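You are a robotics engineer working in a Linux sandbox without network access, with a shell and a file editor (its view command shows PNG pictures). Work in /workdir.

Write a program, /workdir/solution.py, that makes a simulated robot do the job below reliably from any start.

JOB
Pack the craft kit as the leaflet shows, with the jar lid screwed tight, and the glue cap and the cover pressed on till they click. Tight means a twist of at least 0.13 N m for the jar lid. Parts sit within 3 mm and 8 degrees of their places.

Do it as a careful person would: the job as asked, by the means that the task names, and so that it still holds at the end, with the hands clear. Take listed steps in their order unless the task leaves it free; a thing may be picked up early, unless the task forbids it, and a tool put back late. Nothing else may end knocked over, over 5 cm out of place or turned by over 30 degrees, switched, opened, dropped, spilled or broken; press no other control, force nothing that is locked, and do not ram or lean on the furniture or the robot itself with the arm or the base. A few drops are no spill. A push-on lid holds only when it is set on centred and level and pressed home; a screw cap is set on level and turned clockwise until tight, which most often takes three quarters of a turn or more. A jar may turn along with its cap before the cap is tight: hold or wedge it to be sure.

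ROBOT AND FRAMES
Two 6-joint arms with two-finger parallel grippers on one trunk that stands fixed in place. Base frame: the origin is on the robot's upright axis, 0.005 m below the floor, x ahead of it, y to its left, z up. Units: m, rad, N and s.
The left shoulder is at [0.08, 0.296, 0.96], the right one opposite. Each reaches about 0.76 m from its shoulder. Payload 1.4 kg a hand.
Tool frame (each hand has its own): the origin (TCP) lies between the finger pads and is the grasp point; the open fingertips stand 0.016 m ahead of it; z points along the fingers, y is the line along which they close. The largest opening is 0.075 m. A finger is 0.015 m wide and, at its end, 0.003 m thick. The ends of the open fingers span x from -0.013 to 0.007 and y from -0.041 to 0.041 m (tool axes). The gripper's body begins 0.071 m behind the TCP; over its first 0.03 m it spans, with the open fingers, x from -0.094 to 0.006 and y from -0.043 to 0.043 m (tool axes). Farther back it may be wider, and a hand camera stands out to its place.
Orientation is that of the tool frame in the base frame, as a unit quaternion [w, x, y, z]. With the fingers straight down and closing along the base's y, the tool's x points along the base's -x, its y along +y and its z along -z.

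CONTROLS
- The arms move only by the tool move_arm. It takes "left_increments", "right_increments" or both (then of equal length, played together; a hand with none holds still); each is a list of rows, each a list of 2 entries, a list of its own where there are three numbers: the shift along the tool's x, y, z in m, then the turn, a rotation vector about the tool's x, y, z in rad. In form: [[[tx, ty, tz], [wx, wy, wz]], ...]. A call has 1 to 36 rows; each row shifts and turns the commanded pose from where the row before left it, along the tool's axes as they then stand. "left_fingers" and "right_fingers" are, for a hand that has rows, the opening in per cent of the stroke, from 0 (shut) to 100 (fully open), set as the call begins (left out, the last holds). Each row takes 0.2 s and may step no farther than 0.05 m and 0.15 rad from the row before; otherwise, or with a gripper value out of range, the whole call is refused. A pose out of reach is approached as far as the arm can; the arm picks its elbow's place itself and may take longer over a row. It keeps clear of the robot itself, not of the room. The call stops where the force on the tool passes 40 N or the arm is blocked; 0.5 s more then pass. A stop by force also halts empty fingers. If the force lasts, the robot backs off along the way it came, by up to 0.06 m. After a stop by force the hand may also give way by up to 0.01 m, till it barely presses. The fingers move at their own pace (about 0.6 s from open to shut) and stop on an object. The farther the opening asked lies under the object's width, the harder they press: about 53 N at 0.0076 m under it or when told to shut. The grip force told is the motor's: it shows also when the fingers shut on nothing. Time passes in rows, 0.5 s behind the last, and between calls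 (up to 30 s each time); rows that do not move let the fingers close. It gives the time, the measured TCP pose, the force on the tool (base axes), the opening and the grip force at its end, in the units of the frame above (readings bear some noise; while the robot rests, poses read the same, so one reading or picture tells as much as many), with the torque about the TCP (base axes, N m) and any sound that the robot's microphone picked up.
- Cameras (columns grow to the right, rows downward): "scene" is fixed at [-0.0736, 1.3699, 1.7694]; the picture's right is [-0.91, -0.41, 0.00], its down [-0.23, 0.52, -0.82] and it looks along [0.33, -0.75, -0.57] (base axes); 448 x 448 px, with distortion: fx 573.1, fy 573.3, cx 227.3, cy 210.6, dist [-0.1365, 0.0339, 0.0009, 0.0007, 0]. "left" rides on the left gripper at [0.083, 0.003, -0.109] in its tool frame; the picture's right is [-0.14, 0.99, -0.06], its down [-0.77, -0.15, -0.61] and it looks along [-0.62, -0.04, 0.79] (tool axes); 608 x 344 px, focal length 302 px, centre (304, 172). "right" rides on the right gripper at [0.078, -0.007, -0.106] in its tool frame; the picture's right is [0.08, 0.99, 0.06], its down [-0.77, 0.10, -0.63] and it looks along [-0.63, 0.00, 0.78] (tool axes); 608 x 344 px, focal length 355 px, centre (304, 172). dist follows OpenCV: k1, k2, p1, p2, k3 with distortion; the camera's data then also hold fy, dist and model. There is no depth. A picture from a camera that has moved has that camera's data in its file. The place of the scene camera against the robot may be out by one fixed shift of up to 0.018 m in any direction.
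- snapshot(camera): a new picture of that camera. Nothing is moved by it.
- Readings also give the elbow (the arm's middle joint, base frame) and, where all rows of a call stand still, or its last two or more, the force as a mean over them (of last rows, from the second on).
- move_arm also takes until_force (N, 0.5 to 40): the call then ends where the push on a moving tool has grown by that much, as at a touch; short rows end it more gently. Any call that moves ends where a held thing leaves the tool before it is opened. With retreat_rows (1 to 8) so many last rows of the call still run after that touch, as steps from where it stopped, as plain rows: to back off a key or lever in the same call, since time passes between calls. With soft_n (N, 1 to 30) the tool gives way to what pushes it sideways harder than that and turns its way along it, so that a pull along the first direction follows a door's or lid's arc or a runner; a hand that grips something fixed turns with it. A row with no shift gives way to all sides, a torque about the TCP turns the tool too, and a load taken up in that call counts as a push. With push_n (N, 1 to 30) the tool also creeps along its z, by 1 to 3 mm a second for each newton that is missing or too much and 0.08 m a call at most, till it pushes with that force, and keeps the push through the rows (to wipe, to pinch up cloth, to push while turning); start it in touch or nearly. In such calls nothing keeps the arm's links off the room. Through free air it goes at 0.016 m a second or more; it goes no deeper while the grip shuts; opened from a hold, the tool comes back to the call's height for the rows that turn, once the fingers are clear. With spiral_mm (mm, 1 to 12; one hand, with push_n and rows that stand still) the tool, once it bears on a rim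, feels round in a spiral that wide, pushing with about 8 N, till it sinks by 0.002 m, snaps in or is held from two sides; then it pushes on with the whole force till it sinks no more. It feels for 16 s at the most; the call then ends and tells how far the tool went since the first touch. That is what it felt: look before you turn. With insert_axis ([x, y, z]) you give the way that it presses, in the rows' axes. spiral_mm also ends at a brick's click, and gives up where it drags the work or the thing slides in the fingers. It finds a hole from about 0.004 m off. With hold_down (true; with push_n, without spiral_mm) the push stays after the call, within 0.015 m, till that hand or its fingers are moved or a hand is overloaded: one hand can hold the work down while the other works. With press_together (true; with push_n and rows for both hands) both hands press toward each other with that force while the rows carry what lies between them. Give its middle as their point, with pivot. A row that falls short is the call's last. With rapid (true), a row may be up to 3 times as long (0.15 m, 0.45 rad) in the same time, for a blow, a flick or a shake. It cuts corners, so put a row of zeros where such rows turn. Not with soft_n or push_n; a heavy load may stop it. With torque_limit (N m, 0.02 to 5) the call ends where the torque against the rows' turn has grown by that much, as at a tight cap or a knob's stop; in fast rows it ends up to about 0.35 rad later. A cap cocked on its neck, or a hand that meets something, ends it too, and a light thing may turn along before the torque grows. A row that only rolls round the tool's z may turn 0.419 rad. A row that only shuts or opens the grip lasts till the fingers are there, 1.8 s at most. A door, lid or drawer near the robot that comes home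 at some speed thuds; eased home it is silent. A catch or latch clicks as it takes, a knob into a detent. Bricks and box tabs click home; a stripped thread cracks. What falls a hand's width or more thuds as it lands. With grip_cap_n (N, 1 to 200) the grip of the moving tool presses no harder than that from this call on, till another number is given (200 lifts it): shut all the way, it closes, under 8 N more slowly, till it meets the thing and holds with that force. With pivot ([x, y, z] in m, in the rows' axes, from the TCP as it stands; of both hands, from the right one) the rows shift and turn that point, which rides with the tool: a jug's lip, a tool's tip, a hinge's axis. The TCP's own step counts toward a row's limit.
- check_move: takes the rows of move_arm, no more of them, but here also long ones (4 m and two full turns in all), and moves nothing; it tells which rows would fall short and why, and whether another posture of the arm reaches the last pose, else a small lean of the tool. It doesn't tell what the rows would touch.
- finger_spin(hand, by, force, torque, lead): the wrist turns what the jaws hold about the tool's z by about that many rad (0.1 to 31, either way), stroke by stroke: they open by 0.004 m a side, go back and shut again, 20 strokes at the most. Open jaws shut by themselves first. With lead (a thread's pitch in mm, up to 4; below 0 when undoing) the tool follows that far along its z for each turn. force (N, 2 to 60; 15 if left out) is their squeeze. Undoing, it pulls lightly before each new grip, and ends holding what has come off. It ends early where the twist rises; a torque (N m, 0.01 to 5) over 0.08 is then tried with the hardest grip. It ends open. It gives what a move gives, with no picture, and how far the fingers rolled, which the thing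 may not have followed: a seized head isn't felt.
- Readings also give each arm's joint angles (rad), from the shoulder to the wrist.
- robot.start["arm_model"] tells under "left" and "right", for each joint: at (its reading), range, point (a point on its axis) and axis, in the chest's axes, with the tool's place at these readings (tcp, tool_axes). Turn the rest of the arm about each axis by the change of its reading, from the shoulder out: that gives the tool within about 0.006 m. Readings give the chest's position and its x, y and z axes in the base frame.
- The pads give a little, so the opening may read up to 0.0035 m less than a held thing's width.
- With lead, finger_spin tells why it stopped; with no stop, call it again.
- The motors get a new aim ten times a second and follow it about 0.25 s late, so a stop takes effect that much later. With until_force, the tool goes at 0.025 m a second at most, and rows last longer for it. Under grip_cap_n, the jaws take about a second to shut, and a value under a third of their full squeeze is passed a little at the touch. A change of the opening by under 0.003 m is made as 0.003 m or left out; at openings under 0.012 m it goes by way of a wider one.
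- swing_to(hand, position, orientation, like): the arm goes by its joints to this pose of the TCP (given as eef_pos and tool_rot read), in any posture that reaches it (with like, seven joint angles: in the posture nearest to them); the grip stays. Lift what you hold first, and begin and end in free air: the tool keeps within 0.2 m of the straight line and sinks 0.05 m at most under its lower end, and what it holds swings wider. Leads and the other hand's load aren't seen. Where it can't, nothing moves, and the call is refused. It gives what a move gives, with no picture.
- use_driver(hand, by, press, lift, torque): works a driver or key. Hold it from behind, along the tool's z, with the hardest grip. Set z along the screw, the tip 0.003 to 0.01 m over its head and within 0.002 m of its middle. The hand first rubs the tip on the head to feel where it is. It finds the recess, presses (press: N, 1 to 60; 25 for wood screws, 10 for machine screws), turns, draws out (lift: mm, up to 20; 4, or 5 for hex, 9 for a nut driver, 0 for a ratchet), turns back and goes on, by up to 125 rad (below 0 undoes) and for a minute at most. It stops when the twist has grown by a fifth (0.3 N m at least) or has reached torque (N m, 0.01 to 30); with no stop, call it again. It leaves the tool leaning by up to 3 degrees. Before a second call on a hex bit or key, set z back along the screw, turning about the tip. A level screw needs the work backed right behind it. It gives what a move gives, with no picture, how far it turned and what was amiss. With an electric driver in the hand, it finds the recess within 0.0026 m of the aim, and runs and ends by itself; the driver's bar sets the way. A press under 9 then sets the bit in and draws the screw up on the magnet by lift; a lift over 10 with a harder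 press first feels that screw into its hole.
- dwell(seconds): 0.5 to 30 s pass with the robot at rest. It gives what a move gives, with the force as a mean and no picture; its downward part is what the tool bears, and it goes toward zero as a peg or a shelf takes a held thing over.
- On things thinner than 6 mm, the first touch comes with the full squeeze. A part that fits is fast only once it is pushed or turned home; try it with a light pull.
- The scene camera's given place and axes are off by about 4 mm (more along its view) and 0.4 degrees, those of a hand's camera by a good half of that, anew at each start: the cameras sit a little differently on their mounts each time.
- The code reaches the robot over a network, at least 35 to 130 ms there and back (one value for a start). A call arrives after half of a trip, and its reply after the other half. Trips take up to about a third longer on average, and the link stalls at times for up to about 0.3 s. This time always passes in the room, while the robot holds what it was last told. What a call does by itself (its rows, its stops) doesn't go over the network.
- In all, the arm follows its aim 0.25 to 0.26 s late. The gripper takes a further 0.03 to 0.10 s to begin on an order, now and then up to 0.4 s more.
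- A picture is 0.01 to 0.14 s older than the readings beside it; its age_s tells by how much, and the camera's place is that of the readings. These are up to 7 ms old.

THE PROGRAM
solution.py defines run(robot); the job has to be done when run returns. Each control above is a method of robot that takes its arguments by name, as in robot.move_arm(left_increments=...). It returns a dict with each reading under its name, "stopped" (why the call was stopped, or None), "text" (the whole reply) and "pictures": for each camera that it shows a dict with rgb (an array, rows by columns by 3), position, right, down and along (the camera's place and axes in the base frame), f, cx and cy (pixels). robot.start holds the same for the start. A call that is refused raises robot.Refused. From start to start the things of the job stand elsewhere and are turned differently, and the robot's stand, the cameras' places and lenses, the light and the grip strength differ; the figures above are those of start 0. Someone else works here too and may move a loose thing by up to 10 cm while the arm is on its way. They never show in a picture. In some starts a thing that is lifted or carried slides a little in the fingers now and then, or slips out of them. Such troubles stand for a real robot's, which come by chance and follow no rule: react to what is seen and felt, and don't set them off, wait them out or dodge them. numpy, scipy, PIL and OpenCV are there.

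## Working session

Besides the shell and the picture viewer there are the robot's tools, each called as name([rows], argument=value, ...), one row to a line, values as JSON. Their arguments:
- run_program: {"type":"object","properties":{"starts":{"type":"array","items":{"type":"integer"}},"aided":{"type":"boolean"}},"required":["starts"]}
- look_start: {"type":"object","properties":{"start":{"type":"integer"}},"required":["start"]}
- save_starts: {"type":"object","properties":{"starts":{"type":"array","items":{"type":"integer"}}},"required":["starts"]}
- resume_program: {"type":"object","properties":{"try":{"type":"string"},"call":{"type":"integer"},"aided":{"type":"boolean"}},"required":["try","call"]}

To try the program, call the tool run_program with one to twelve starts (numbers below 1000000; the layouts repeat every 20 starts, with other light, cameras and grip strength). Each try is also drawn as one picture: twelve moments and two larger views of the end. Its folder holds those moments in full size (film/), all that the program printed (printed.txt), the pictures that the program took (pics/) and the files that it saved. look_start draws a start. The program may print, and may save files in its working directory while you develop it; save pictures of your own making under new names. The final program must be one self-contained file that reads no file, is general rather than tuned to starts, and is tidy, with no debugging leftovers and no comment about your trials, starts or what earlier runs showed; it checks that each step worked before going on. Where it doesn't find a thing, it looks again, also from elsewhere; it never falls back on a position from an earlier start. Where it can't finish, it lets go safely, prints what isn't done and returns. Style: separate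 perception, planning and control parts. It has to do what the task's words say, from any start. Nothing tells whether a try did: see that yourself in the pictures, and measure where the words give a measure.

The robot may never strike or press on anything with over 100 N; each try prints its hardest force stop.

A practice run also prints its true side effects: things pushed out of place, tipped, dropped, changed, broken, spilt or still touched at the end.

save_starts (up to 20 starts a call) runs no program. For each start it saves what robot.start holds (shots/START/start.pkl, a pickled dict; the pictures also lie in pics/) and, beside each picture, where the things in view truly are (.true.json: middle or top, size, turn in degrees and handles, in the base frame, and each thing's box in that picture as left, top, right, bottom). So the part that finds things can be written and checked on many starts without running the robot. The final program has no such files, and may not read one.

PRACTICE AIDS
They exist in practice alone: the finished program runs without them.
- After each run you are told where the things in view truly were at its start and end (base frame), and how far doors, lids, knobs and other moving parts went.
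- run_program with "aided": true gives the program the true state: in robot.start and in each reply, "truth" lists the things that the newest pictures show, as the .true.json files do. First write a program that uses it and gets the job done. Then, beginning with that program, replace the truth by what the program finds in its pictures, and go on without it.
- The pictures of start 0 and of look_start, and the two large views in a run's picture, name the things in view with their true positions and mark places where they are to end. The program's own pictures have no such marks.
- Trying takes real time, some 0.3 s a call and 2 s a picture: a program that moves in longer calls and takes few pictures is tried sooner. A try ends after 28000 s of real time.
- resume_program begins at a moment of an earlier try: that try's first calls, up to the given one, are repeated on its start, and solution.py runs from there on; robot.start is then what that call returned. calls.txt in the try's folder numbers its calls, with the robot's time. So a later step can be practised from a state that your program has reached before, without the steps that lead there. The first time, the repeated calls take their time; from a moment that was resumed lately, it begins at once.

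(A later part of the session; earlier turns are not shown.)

run_program(starts=[149,150,151,152,153,154,155,156,157,158,159,160], aided=true)

```text
start 149: the program ran to its end; ended at 971 s after 625 calls; force stops 0; side effects: none; picture: runs/031_start149/film.png
truly, at the start (base frame, m): kit base middle [0.566, 0.092, 0.755], turned -93.0 degrees; chalk pastel middle [0.46, -0.1, 0.742], turned -180.0 degrees; chalk pastel middle [0.509, 0.262, 0.742], turned 179.0 degrees; chalk pastel middle [0.35, -0.044, 0.742], turned -72.0 degrees; chalk pastel middle [0.703, 0.172, 0.742], turned -157.0 degrees; glue bottle middle [0.458, 0.108, 0.764], turned -84.0 degrees; glitter jar middle [0.475, 0.315, 0.756], turned 70.0 degrees; yarn spool middle [0.452, 0.198, 0.755], turned -25.0 degrees; sticker roll middle [0.692, 0.349, 0.745], turned 176.0 degrees; stamp block middle [0.437, -0.017, 0.748], turned 172.0 degrees; bottle cap middle [0.371, 0.459, 0.745], turned 105.0 degrees; jar lid middle [0.593, 0.482, 0.74], turned -100.0 degrees; kit cover middle [0.605, -0.267, 0.785], turned 137.0 degrees; venus ball middle [0.376, 0.731, 0.76], turned -51.0 degrees; saturn ball middle [0.435, 0.71, 0.764], turned -67.0 degrees; neptune ball middle [0.343, 0.783, 0.763], turned -48.0 degrees
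truly, at the end (base frame, m): kit base middle [0.38, 0.054, 0.755], turned -91.0 degrees; chalk pastel middle [0.356, 0.143, 0.752], turned 89.0 degrees; chalk pastel middle [0.355, 0.111, 0.752], turned 89.0 degrees; chalk pastel middle [0.355, 0.079, 0.752], turned -91.0 degrees; chalk pastel middle [0.355, 0.046, 0.752], turned -91.0 degrees; glue bottle middle [0.42, 0.136, 0.774], turned -94.0 degrees; glitter jar middle [0.418, 0.075, 0.766], turned -6.0 degrees; yarn spool middle [0.419, 0.015, 0.772], turned -50.0 degrees; sticker roll middle [0.377, -0.028, 0.761], turned 83.0 degrees; stamp block middle [0.341, 0.009, 0.758], turned 89.0 degrees; bottle cap middle [0.42, 0.136, 0.799], turned 84.0 degrees; jar lid middle [0.418, 0.075, 0.785], turned 79.0 degrees; kit cover middle [0.38, 0.054, 0.79], turned -91.0 degrees
the orange chalk has moved

start 150: the program ran to its end; ended at 574 s after 387 calls; force stops 0; side effects: none; picture: runs/031_start150/film.png
truly, at the start (base frame, m): kit base middle [0.517, -0.05, 0.762], turned -91.0 degrees; chalk pastel middle [0.369, -0.134, 0.75], turned 132.0 degrees; chalk pastel middle [0.333, -0.265, 0.75], turned -46.0 degrees; chalk pastel middle [0.486, 0.182, 0.75], turned 173.0 degrees; chalk pastel middle [0.635, -0.148, 0.75], turned -28.0 degrees; glue bottle middle [0.386, -0.432, 0.772], turned 36.0 degrees; glitter jar middle [0.646, -0.056, 0.763], turned -103.0 degrees; yarn spool middle [0.406, 0.261, 0.763], turned -49.0 degrees; sticker roll middle [0.357, -0.062, 0.752], turned 43.0 degrees; stamp block middle [0.417, 0.079, 0.756], turned 46.0 degrees; bottle cap middle [0.431, -0.273, 0.752], turned 143.0 degrees; jar lid middle [0.343, 0.035, 0.748], turned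 124.0 degrees; kit cover middle [0.623, -0.411, 0.792], turned -122.0 degrees
truly, at the end (base frame, m): kit base middle [0.457, -0.251, 0.762], turned -105.0 degrees; chalk pastel middle [0.456, -0.159, 0.759], turned 75.0 degrees; chalk pastel middle [0.448, -0.19, 0.759], turned -105.0 degrees; chalk pastel middle [0.44, -0.221, 0.759], turned 75.0 degrees; chalk pastel middle [0.431, -0.251, 0.76], turned -105.0 degrees; glue bottle middle [0.499, -0.182, 0.773], turned 87.0 degrees; glitter jar middle [0.646, -0.056, 0.763], turned -103.0 degrees; yarn spool middle [0.485, -0.298, 0.779], turned -116.0 degrees; sticker roll middle [0.436, -0.329, 0.769], turned -80.0 degrees; stamp block middle [0.409, -0.282, 0.765], turned -15.0 degrees; bottle cap middle [0.356, -0.201, 0.752], turned 157.0 degrees; jar lid middle [0.343, 0.035, 0.748], turned 124.0 degrees; kit cover middle [0.623, -0.411, 0.792], turned -122.0 degrees; leaflet middle [0.817, -0.001, 0.874], turned -89.0 degrees; venus ball middle [0.453, 0.546, 0.768], turned -85.0 degrees
the glue bottle isn't in its seat
the glue bottle isn't where it was
"solution.py", line 1981, in step
    move = self.planner.next_move(part)
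  File "solution.py", line 1518, in next_move
    return self.toward_seat(part)
           ~~~~~~~~~~~~~~~~^^^^^^
  File "solution.py", line 1414, in toward_seat
    picks = self.table_of(part, self.scene.loose[part])
                                ~~~~~~~~~~~~~~~~^^^^^^
KeyError: <<run_path>.Part object at 0x7f204997e8b0>

start 151: the program ran to its end; ended at 873 s after 565 calls; force stops 0; side effects: none; picture: runs/031_start151/film.png
truly, at the start (base frame, m): kit base middle [0.492, -0.108, 0.758], turned -96.0 degrees; chalk pastel middle [0.581, 0.105, 0.745], turned -8.0 degrees; chalk pastel middle [0.68, -0.034, 0.745], turned 81.0 degrees; chalk pastel middle [0.409, 0.105, 0.745], turned -175.0 degrees; chalk pastel middle [0.343, -0.44, 0.745], turned 157.0 degrees; glue bottle middle [0.488, 0.13, 0.767], turned 30.0 degrees; glitter jar middle [0.527, -0.304, 0.759], turned 40.0 degrees; yarn spool middle [0.501, 0.228, 0.758], turned 24.0 degrees; sticker roll middle [0.328, -0.007, 0.747], turned 90.0 degrees; stamp block middle [0.336, 0.084, 0.751], turned 148.0 degrees; bottle cap middle [0.618, 0.213, 0.747], turned -84.0 degrees; jar lid middle [0.347, -0.193, 0.743], turned 52.0 degrees; kit cover middle [0.532, -0.473, 0.788], turned 169.0 degrees; venus ball middle [0.408, 0.556, 0.763], turned -89.0 degrees; saturn ball middle [0.484, 0.511, 0.767], turned -90.0 degrees; neptune ball middle [0.423, 0.615, 0.765], turned -95.0 degrees
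truly, at the end (base frame, m): kit base middle [0.413, -0.116, 0.758], turned -109.0 degrees; chalk pastel middle [0.417, -0.021, 0.755], turned -109.0 degrees; chalk pastel middle [0.406, -0.052, 0.755], turned 71.0 degrees; chalk pastel middle [0.396, -0.084, 0.755], turned -109.0 degrees; chalk pastel middle [0.387, -0.114, 0.755], turned -109.0 degrees; glue bottle middle [0.477, -0.049, 0.777], turned 22.0 degrees; glitter jar middle [0.457, -0.108, 0.769], turned 8.0 degrees; yarn spool middle [0.438, -0.167, 0.775], turned 22.0 degrees; sticker roll middle [0.386, -0.195, 0.764], turned -15.0 degrees; stamp block middle [0.362, -0.145, 0.761], turned 161.0 degrees; bottle cap middle [0.477, -0.049, 0.803], turned -131.0 degrees; jar lid middle [0.457, -0.108, 0.788], turned -55.0 degrees; kit cover middle [0.413, -0.116, 0.793], turned -108.0 degrees

start 152: the program ran to its end; ended at 740 s after 482 calls; force stops 0; side effects: none; picture: runs/031_start152/film.png
truly, at the start (base frame, m): kit base middle [0.462, -0.082, 0.768], turned -94.0 degrees; chalk pastel middle [0.323, -0.348, 0.756], turned -103.0 degrees; chalk pastel middle [0.313, -0.595, 0.756], turned 42.0 degrees; chalk pastel middle [0.597, -0.133, 0.756], turned 115.0 degrees; chalk pastel middle [0.474, -0.286, 0.756], turned 84.0 degrees; glue bottle middle [0.611, -0.296, 0.777], turned 109.0 degrees; glitter jar middle [0.337, -0.213, 0.769], turned 169.0 degrees; yarn spool middle [0.304, -0.438, 0.768], turned 131.0 degrees; sticker roll middle [0.613, 0.052, 0.758], turned -138.0 degrees; stamp block middle [0.302, 0.038, 0.761], turned 143.0 degrees; bottle cap middle [0.342, -0.046, 0.758], turned -63.0 degrees; jar lid middle [0.408, 0.195, 0.754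], turned 52.0 degrees; kit cover middle [0.496, -0.453, 0.796], turned -110.0 degrees
truly, at the end (base frame, m): kit base middle [0.385, -0.088, 0.768], turned -107.0 degrees; chalk pastel middle [0.388, 0.001, 0.765], turned -107.0 degrees; chalk pastel middle [0.379, -0.029, 0.765], turned 73.0 degrees; chalk pastel middle [0.37, -0.058, 0.765], turned 73.0 degrees; chalk pastel middle [0.36, -0.088, 0.765], turned 73.0 degrees; glue bottle middle [0.445, -0.024, 0.786], turned 140.0 degrees; glitter jar middle [0.427, -0.08, 0.778], turned 87.0 degrees; yarn spool middle [0.41, -0.135, 0.784], turned -175.0 degrees; sticker roll middle [0.36, -0.162, 0.774], turned -94.0 degrees; stamp block middle [0.337, -0.118, 0.77], turned 163.0 degrees; bottle cap middle [0.445, -0.024, 0.81], turned -85.0 degrees; jar lid middle [0.427, -0.08, 0.796], turned 18.0 degrees; kit cover middle [0.385, -0.088, 0.801], turned 73.0 degrees; saturn ball middle [0.538, 0.405, 0.778], turned -120.0 degrees

start 153: the program ran to its end; ended at 876 s after 562 calls; force stops 0; side effects: none; picture: runs/031_start153/film.png
truly, at the start (base frame, m): kit base middle [0.538, -0.159, 0.767], turned -89.0 degrees; chalk pastel middle [0.374, 0.12, 0.755], turned -151.0 degrees; chalk pastel middle [0.339, 0.187, 0.755], turned 169.0 degrees; chalk pastel middle [0.601, 0.073, 0.755], turned -99.0 degrees; chalk pastel middle [0.271, 0.03, 0.755], turned -94.0 degrees; glue bottle middle [0.499, 0.077, 0.776], turned 171.0 degrees; glitter jar middle [0.669, -0.013, 0.768], turned -9.0 degrees; yarn spool middle [0.219, -0.343, 0.767], turned -147.0 degrees; sticker roll middle [0.366, -0.042, 0.757], turned 152.0 degrees; stamp block middle [0.31, -0.182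, 0.761], turned 3.0 degrees; bottle cap middle [0.392, -0.172, 0.757], turned -6.0 degrees; jar lid middle [0.22, -0.449, 0.753], turned 52.0 degrees; kit cover middle [0.461, -0.484, 0.795], turned -27.0 degrees; saturn ball middle [0.379, 0.384, 0.777], turned -82.0 degrees; venus ball middle [0.308, 0.426, 0.773], turned -122.0 degrees; leaflet middle [0.741, -0.269, 0.873], turned -93.0 degrees
truly, at the end (base frame, m): kit base middle [0.416, -0.182, 0.767], turned -76.0 degrees; chalk pastel middle [0.372, -0.106, 0.764], turned -76.0 degrees; chalk pastel middle [0.38, -0.136, 0.764], turned 104.0 degrees; chalk pastel middle [0.387, -0.165, 0.764], turned -76.0 degrees; chalk pastel middle [0.395, -0.195, 0.764], turned -76.0 degrees; glue bottle middle [0.433, -0.097, 0.785], turned 145.0 degrees; glitter jar middle [0.448, -0.154, 0.777], turned -131.0 degrees; yarn spool middle [0.462, -0.209, 0.783], turned -54.0 degrees; sticker roll middle [0.434, -0.257, 0.773], turned 21.0 degrees; stamp block middle [0.391, -0.232, 0.77], turned 14.0 degrees; bottle cap middle [0.433, -0.097, 0.809], turned 5.0 degrees; jar lid middle [0.448, -0.154, 0.795], turned -84.0 degrees; kit cover middle [0.416, -0.182, 0.8], turned 104.0 degrees; venus ball middle [0.308, 0.426, 0.773], turned -122.0 degrees; saturn ball middle [0.379, 0.384, 0.777], turned -82.0 degrees; jupiter ball middle [0.462, 0.394, 0.783], turned -110.0 degrees
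the glitter jar isn't where it was

start 154: the program ran to its end; ended at 998 s after 642 calls; force stops 0; side effects: none; picture: runs/031_start154/film.png
truly, at the start (base frame, m): kit base middle [0.523, 0.056, 0.764], turned -79.0 degrees; chalk pastel middle [0.697, 0.106, 0.751], turned 3.0 degrees; chalk pastel middle [0.486, -0.156, 0.751], turned -30.0 degrees; chalk pastel middle [0.671, 0.267, 0.751], turned 14.0 degrees; chalk pastel middle [0.443, 0.333, 0.751], turned -59.0 degrees; glue bottle middle [0.365, 0.337, 0.773], turned -33.0 degrees; glitter jar middle [0.482, 0.202, 0.765], turned -79.0 degrees; yarn spool middle [0.385, 0.199, 0.764], turned -137.0 degrees; sticker roll middle [0.546, 0.275, 0.753], turned -34.0 degrees; stamp block middle [0.503, -0.348, 0.757], turned -153.0 degrees; bottle cap middle [0.373, 0.103, 0.753], turned -172.0 degrees; jar lid middle [0.713, 0.019, 0.749], turned -48.0 degrees; kit cover middle [0.684, -0.294, 0.793], turned -69.0 degrees; venus ball middle [0.411, 0.642, 0.769], turned -51.0 degrees; neptune ball middle [0.387, 0.725, 0.771], turned -44.0 degrees; saturn ball middle [0.501, 0.655, 0.773], turned -66.0 degrees
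truly, at the end (base frame, m): kit base middle [0.425, 0.091, 0.764], turned -82.0 degrees; chalk pastel middle [0.388, 0.177, 0.761], turned -82.0 degrees; chalk pastel middle [0.392, 0.144, 0.761], turned -82.0 degrees; chalk pastel middle [0.397, 0.112, 0.761], turned 98.0 degrees; chalk pastel middle [0.401, 0.08, 0.761], turned -82.0 degrees; glue bottle middle [0.453, 0.178, 0.783], turned -15.0 degrees; glitter jar middle [0.461, 0.117, 0.774], turned -58.0 degrees; yarn spool middle [0.469, 0.057, 0.781], turned -177.0 degrees; sticker roll middle [0.435, 0.01, 0.77], turned -81.0 degrees; stamp block middle [0.392, 0.042, 0.767], turned -82.0 degrees; bottle cap middle [0.453, 0.178, 0.808], turned -153.0 degrees; jar lid middle [0.461, 0.117, 0.793], turned -61.0 degrees; kit cover middle [0.425, 0.091, 0.798], turned 98.0 degrees

start 155: the program ran to its end; ended at 784 s after 506 calls; force stops 0; side effects: none; picture: runs/031_start155/film.png
truly, at the start (base frame, m): kit base middle [0.473, -0.04, 0.763], turned -86.0 degrees; chalk pastel middle [0.429, 0.267, 0.751], turned 172.0 degrees; chalk pastel middle [0.662, 0.132, 0.751], turned -119.0 degrees; chalk pastel middle [0.586, 0.252, 0.751], turned -133.0 degrees; chalk pastel middle [0.658, 0.336, 0.751], turned -97.0 degrees; glue bottle middle [0.294, -0.264, 0.773], turned 129.0 degrees; glitter jar middle [0.604, 0.084, 0.764], turned 111.0 degrees; yarn spool middle [0.605, -0.008, 0.764], turned -65.0 degrees; sticker roll middle [0.361, 0.267, 0.753], turned 143.0 degrees; stamp block middle [0.295, -0.306, 0.757], turned -86.0 degrees; bottle cap middle [0.524, 0.323, 0.753], turned 45.0 degrees; jar lid middle [0.293, -0.078, 0.749], turned -137.0 degrees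; kit cover middle [0.465, -0.301, 0.793], turned 177.0 degrees; venus ball middle [0.408, 0.604, 0.769], turned -54.0 degrees; saturn ball middle [0.463, 0.637, 0.773], turned -40.0 degrees; neptune ball middle [0.395, 0.689, 0.771], turned -64.0 degrees
truly, at the end (base frame, m): kit base middle [0.391, 0.019, 0.763], turned -87.0 degrees; chalk pastel middle [0.362, 0.106, 0.76], turned 93.0 degrees; chalk pastel middle [0.364, 0.074, 0.76], turned -87.0 degrees; chalk pastel middle [0.366, 0.042, 0.76], turned -87.0 degrees; chalk pastel middle [0.367, 0.011, 0.76], turned -87.0 degrees; glue bottle middle [0.426, 0.103, 0.782], turned 133.0 degrees; glitter jar middle [0.429, 0.043, 0.774], turned 38.0 degrees; yarn spool middle [0.433, -0.017, 0.78], turned -28.0 degrees; sticker roll middle [0.395, -0.061, 0.77], turned 64.0 degrees; stamp block middle [0.356, -0.027, 0.766], turned -87.0 degrees; bottle cap middle [0.426, 0.103, 0.807], turned 43.0 degrees; jar lid middle [0.429, 0.043, 0.793], turned -16.0 degrees; kit cover middle [0.391, 0.019, 0.798], turned -86.0 degrees

start 156: the program ran to its end; ended at 805 s after 531 calls; force stops 0; side effects: none; picture: runs/031_start156/film.png
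truly, at the start (base frame, m): kit base middle [0.433, 0.037, 0.769], turned 22.0 degrees; chalk pastel middle [0.276, 0.16, 0.756], turned 115.0 degrees; chalk pastel middle [0.506, 0.187, 0.756], turned 111.0 degrees; chalk pastel middle [0.31, 0.304, 0.756], turned 148.0 degrees; chalk pastel middle [0.386, 0.297, 0.756], turned -127.0 degrees; glue bottle middle [0.312, -0.402, 0.779], turned 168.0 degrees; glitter jar middle [0.648, -0.001, 0.77], turned -127.0 degrees; yarn spool middle [0.323, -0.188, 0.77], turned -83.0 degrees; sticker roll middle [0.578, 0.22, 0.759], turned -164.0 degrees; stamp block middle [0.661, 0.068, 0.762], turned -120.0 degrees; bottle cap middle [0.614, 0.158, 0.759], turned -15.0 degrees; jar lid middle [0.349, -0.244, 0.754], turned -118.0 degrees; kit cover middle [0.501, -0.268, 0.799], turned 156.0 degrees
truly, at the end (base frame, m): kit base middle [0.385, 0.005, 0.769], turned 20.0 degrees; chalk pastel middle [0.309, -0.05, 0.766], turned 20.0 degrees; chalk pastel middle [0.34, -0.039, 0.766], turned 20.0 degrees; chalk pastel middle [0.37, -0.028, 0.766], turned 20.0 degrees; chalk pastel middle [0.4, -0.016, 0.766], turned -160.0 degrees; glue bottle middle [0.293, 0.013, 0.788], turned -176.0 degrees; glitter jar middle [0.351, 0.035, 0.78], turned 130.0 degrees; yarn spool middle [0.409, 0.057, 0.786], turned -110.0 degrees; sticker roll middle [0.463, 0.033, 0.776], turned 168.0 degrees; stamp block middle [0.44, -0.016, 0.772], turned -70.0 degrees; bottle cap middle [0.293, 0.013, 0.813], turned -109.0 degrees; jar lid middle [0.351, 0.035, 0.799], turned 39.0 degrees; kit cover middle [0.385, 0.005, 0.804], turned -160.0 degrees

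start 157: the program ran to its end; ended at 814 s after 521 calls; force stops 0; side effects: none; picture: runs/031_start157/film.png
truly, at the start (base frame, m): kit base middle [0.405, -0.136, 0.763], turned -83.0 degrees; chalk pastel middle [0.211, -0.072, 0.75], turned 46.0 degrees; chalk pastel middle [0.429, 0.109, 0.75], turned 60.0 degrees; chalk pastel middle [0.486, 0.098, 0.75], turned 154.0 degrees; chalk pastel middle [0.537, -0.041, 0.75], turned -38.0 degrees; glue bottle middle [0.231, 0.193, 0.772], turned 124.0 degrees; glitter jar middle [0.318, 0.166, 0.764], turned 92.0 degrees; yarn spool middle [0.207, -0.23, 0.763], turned -139.0 degrees; sticker roll middle [0.379, 0.026, 0.753], turned 156.0 degrees; stamp block middle [0.538, -0.135, 0.756], turned -2.0 degrees; bottle cap middle [0.252, 0.08, 0.753], turned -135.0 degrees; jar lid middle [0.293, -0.189, 0.749], turned 83.0 degrees; kit cover middle [0.39, -0.448, 0.792], turned -41.0 degrees; leaflet middle [0.726, -0.103, 0.882], turned -92.0 degrees
truly, at the end (base frame, m): kit base middle [0.413, -0.142, 0.763], turned -83.0 degrees; chalk pastel middle [0.378, -0.057, 0.76], turned -83.0 degrees; chalk pastel middle [0.382, -0.089, 0.76], turned 97.0 degrees; chalk pastel middle [0.385, -0.12, 0.76], turned 97.0 degrees; chalk pastel middle [0.389, -0.152, 0.76], turned -83.0 degrees; glue bottle middle [0.442, -0.056, 0.782], turned -121.0 degrees; glitter jar middle [0.448, -0.116, 0.774], turned 0.0 degrees; yarn spool middle [0.456, -0.175, 0.78], turned -87.0 degrees; sticker roll middle [0.42, -0.222, 0.769], turned 36.0 degrees; stamp block middle [0.38, -0.19, 0.766], turned 7.0 degrees; bottle cap middle [0.442, -0.056, 0.806], turned -123.0 degrees; jar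 lid middle [0.448, -0.116, 0.792], turned -19.0 degrees; kit cover middle [0.413, -0.142, 0.797], turned 97.0 degrees; saturn ball middle [0.375, 0.469, 0.773], turned -101.0 degrees; jupiter ball middle [0.481, 0.478, 0.778], turned -91.0 degrees; earth ball middle [0.462, 0.539, 0.77], turned -92.0 degrees
stopped in row 3 (right hand): the held thing left the tool; the commanded pose is now the measured one
the glue cap isn't where it was

start 158: the program ran to its end; ended at 966 s after 600 calls; force stops 0; side effects: none; picture: runs/031_start158/film.png
truly, at the start (base frame, m): kit base middle [0.495, 0.14, 0.764], turned -37.0 degrees; chalk pastel middle [0.691, 0.133, 0.752], turned 119.0 degrees; chalk pastel middle [0.515, -0.231, 0.752], turned -118.0 degrees; chalk pastel middle [0.71, 0.017, 0.752], turned 36.0 degrees; chalk pastel middle [0.546, -0.111, 0.752], turned -164.0 degrees; glue bottle middle [0.352, 0.333, 0.774], turned -147.0 degrees; glitter jar middle [0.401, 0.057, 0.765], turned -148.0 degrees; yarn spool middle [0.456, -0.136, 0.765], turned -21.0 degrees; sticker roll middle [0.276, 0.159, 0.754], turned -147.0 degrees; stamp block middle [0.387, -0.032, 0.758], turned -8.0 degrees; bottle cap middle [0.274, 0.329, 0.754], turned -119.0 degrees; jar lid middle [0.18, 0.225, 0.75], turned -131.0 degrees; kit cover middle [0.747, -0.151, 0.794], turned -171.0 degrees
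truly, at the end (base frame, m): kit base middle [0.39, 0.02, 0.764], turned -50.0 degrees; chalk pastel middle [0.314, 0.072, 0.761], turned 130.0 degrees; chalk pastel middle [0.335, 0.048, 0.761], turned -50.0 degrees; chalk pastel middle [0.355, 0.023, 0.761], turned 130.0 degrees; chalk pastel middle [0.376, -0.002, 0.761], turned -50.0 degrees; glue bottle middle [0.367, 0.108, 0.783], turned -130.0 degrees; glitter jar middle [0.407, 0.062, 0.775], turned 115.0 degrees; yarn spool middle [0.446, 0.015, 0.782], turned 0.0 degrees; sticker roll middle [0.442, -0.043, 0.771], turned -136.0 degrees; stamp block middle [0.389, -0.038, 0.767], turned -50.0 degrees; bottle cap middle [0.367, 0.108, 0.808], turned -98.0 degrees; jar lid middle [0.407, 0.062, 0.794], turned 22.0 degrees; kit cover middle [0.39, 0.02, 0.799], turned -50.0 degrees

start 159: the program ran to its end; ended at 755 s after 490 calls; force stops 0; side effects: none; picture: runs/031_start159/film.png
truly, at the start (base frame, m): kit base middle [0.441, 0.102, 0.765], turned -70.0 degrees; chalk pastel middle [0.368, 0.263, 0.752], turned 29.0 degrees; chalk pastel middle [0.416, 0.511, 0.752], turned -107.0 degrees; chalk pastel middle [0.303, -0.129, 0.752], turned -38.0 degrees; chalk pastel middle [0.469, 0.26, 0.752], turned 100.0 degrees; glue bottle middle [0.314, 0.391, 0.774], turned -76.0 degrees; glitter jar middle [0.307, 0.25, 0.766], turned 115.0 degrees; yarn spool middle [0.582, 0.01, 0.765], turned 80.0 degrees; sticker roll middle [0.3, 0.12, 0.754], turned 131.0 degrees; stamp block middle [0.328, -0.333, 0.758], turned -83.0 degrees; bottle cap middle [0.242, 0.428, 0.754], turned -82.0 degrees; jar lid middle [0.441, 0.362, 0.75], turned 143.0 degrees; kit cover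 middle [0.52, -0.209, 0.794], turned 79.0 degrees
truly, at the end (base frame, m): kit base middle [0.382, 0.041, 0.765], turned -70.0 degrees; chalk pastel middle [0.329, 0.116, 0.762], turned 110.0 degrees; chalk pastel middle [0.34, 0.086, 0.762], turned -70.0 degrees; chalk pastel middle [0.351, 0.056, 0.762], turned -70.0 degrees; chalk pastel middle [0.362, 0.026, 0.762], turned 110.0 degrees; glue bottle middle [0.391, 0.132, 0.783], turned -127.0 degrees; glitter jar middle [0.412, 0.074, 0.775], turned 99.0 degrees; yarn spool middle [0.432, 0.018, 0.781], turned 90.0 degrees; sticker roll middle [0.408, -0.035, 0.771], turned -39.0 degrees; stamp block middle [0.361, -0.013, 0.767], turned -70.0 degrees; bottle cap middle [0.391, 0.132, 0.808], turned -80.0 degrees; jar lid middle [0.412, 0.074, 0.794], turned 146.0 degrees; kit cover middle [0.382, 0.041, 0.799], turned 110.0 degrees
lost sight of the spool or its seat

start 160: the program ran to its end; ended at 1230 s after 647 calls; force stops 0; side effects: none; picture: runs/031_start160/film.png
truly, at the start (base frame, m): kit base middle [0.588, 0.074, 0.764], turned -92.0 degrees; chalk pastel middle [0.464, 0.04, 0.752], turned -100.0 degrees; chalk pastel middle [0.415, -0.121, 0.752], turned 105.0 degrees; chalk pastel middle [0.414, 0.426, 0.752], turned 3.0 degrees; chalk pastel middle [0.472, 0.243, 0.752], turned -157.0 degrees; glue bottle middle [0.67, 0.228, 0.773], turned 165.0 degrees; glitter jar middle [0.417, 0.175, 0.765], turned -108.0 degrees; yarn spool middle [0.345, 0.202, 0.765], turned -150.0 degrees; sticker roll middle [0.47, -0.014, 0.754], turned 114.0 degrees; stamp block middle [0.578, 0.331, 0.758], turned -127.0 degrees; bottle cap middle [0.363, -0.214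, 0.754], turned -15.0 degrees; jar lid middle [0.78, -0.135, 0.75], turned 38.0 degrees; kit cover middle [0.546, -0.215, 0.793], turned -65.0 degrees; jupiter ball middle [0.536, 0.598, 0.78], turned -100.0 degrees
truly, at the end (base frame, m): kit base middle [0.401, 0.058, 0.764], turned -86.0 degrees; chalk pastel middle [0.369, 0.144, 0.762], turned -86.0 degrees; chalk pastel middle [0.372, 0.112, 0.762], turned -86.0 degrees; chalk pastel middle [0.374, 0.081, 0.762], turned 94.0 degrees; chalk pastel middle [0.377, 0.05, 0.762], turned -86.0 degrees; glue bottle middle [0.433, 0.142, 0.783], turned 125.0 degrees; glitter jar middle [0.437, 0.082, 0.775], turned -86.0 degrees; yarn spool middle [0.442, 0.023, 0.781], turned -134.0 degrees; sticker roll middle [0.406, -0.022, 0.771], turned 84.0 degrees; stamp block middle [0.366, 0.012, 0.767], turned 94.0 degrees; bottle cap middle [0.433, 0.142, 0.807], turned 40.0 degrees; jar lid middle [0.781, -0.136, 0.75], turned 39.0 degrees; kit cover middle [0.482, -0.222, 0.793], turned -35.0 degrees
```

```bash
cd /workdir/dev; ./summ 031; wc -l ../src/*.py
```

```text
== 031_start149 moves 27 gauges 47 sunk 12
46:SETBACK the orange chalk has moved
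1258: DOUBT glue cap None TRUE [ 0.6 -1.6] z[ 0.5 19.5] tilt0 yaw174.0
1259: DOUBT jar lid None TRUE [-0.1 -0.5] z[-0.1 10.9] tilt0 yaw169.0
1340:END [] cpu105
== 031_start150 moves 14 gauges 28 sunk 8
705: DOUBT glue bottle False TRUE [  4.6 -16. ] z[-3.7 43.3] tilt75 yaw192.0
711: DOUBT glue bottle False TRUE [  4.6 -16. ] z[-3.7 43.3] tilt75 yaw192.0
717: DOUBT glue bottle False TRUE [  4.6 -16. ] z[-3.7 43.3] tilt75 yaw192.0
723: DOUBT glue bottle False TRUE [  4.6 -16. ] z[-3.7 43.3] tilt75 yaw192.0
724:SETBACK the glue bottle isn't in its seat
732: DOUBT glue bottle False TRUE [  4.6 -16. ] z[-3.7 43.3] tilt75 yaw192.0
739: DOUBT glue bottle False TRUE [  4.6 -16. ] z[-3.7 43.3] tilt75 yaw192.0
746: DOUBT glue bottle False TRUE [  4.6 -16. ] z[-3.7 43.3] tilt75 yaw192.0
824:SETBACK the glue bottle isn't where it was
833:CRASH Traceback (most recent call last):
849:END ['glitter jar', 'glue cap', 'jar lid', 'cover'] cpu91
== 031_start151 moves 22 gauges 51 sunk 12
178: DOUBT yellow chalk False TRUE [-33.1   1.3] z[ 0. 15.] tilt0 yaw0.0
1138: DOUBT pink chalk False TRUE [-0.4  0.7] z[ 0. 15.] tilt0 yaw0.0
1228:END [] cpu102
== 031_start152 moves 20 gauges 46 sunk 12
1055:END [] cpu93
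== 031_start153 moves 22 gauges 51 sunk 13
685:SETBACK the glitter jar isn't where it was
693: DOUBT glitter jar False TRUE [-85.8 245. ] z[-9.3 30.7] tilt0 yaw68.0
1115: DOUBT sticker roll None TRUE [-0.9  0.3] z[ 0.2 18.2] tilt0 yaw96.0
1184:END [] cpu98
== 031_start154 moves 26 gauges 52 sunk 12
1284: DOUBT grey chalk False TRUE [0.9 0.8] z[ 0.2 15.2] tilt0 yaw180.0
1376:END [] cpu108
== 031_start155 moves 20 gauges 44 sunk 12
1079:END [] cpu94
== 031_start156 moves 22 gauges 48 sunk 12
1073: DOUBT glue cap None TRUE [ 0.2 -0.5] z[ 0.1 20.1] tilt0 yaw-129.0
1144:END [] cpu91
== 031_start157 moves 19 gauges 54 sunk 12
64:  !#50 move r n8 t99.7 [214.9 -70.6 785.3] F [-1.3  0.2 -0.2] Mz -0.01 o 0.0  stopped in row 3 (right hand): the held thing left the tool; the commanded pose is now the measured one
65:SETBACK stopped in row 3 (right hand): the held thing left the tool; the commanded pose is now the measured one
71: DOUBT orange chalk None TRUE [  -1.8 -156.2] z[-9.7  5.3] tilt0 yaw129.0
689:SETBACK the glue cap isn't where it was
989: DOUBT orange chalk None TRUE [ 0.2 -0.2] z[ 0.3 14.3] tilt0 yaw0.0
991: DOUBT yellow chalk None TRUE [ 0.5 -0.2] z[ 0.3 14.3] tilt0 yaw180.0
1093:END [] cpu89
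== 031_start158 moves 27 gauges 46 sunk 12
333: DOUBT grey chalk None TRUE [-32.    0.6] z[ 0.2 15.2] tilt0 yaw0.0
1316:END [] cpu120
== 031_start159 moves 19 gauges 49 sunk 14
494:SETBACK lost sight of the spool or its seat
1015: DOUBT glue cap None TRUE [ 0.9 -0.5] z[ 0.4 19.4] tilt0 yaw-12.0
1016: DOUBT jar lid None TRUE [-0.3 -0.9] z[-0.3 10.7] tilt0 yaw217.0
1098:END [] cpu93
== 031_start160 moves 47 gauges 35 sunk 10
1301:END ['jar lid', 'cover'] cpu147
   163 ../src/s0_common.py
   123 ../src/s1_shapes.py
   131 ../src/s1b_kit.py
   183 ../src/s2_track.py
   103 ../src/s3_calib.py
   341 ../src/s4_find.py
   476 ../src/s5_plan.py
   489 ../src/s6_control.py
  2009 total
```

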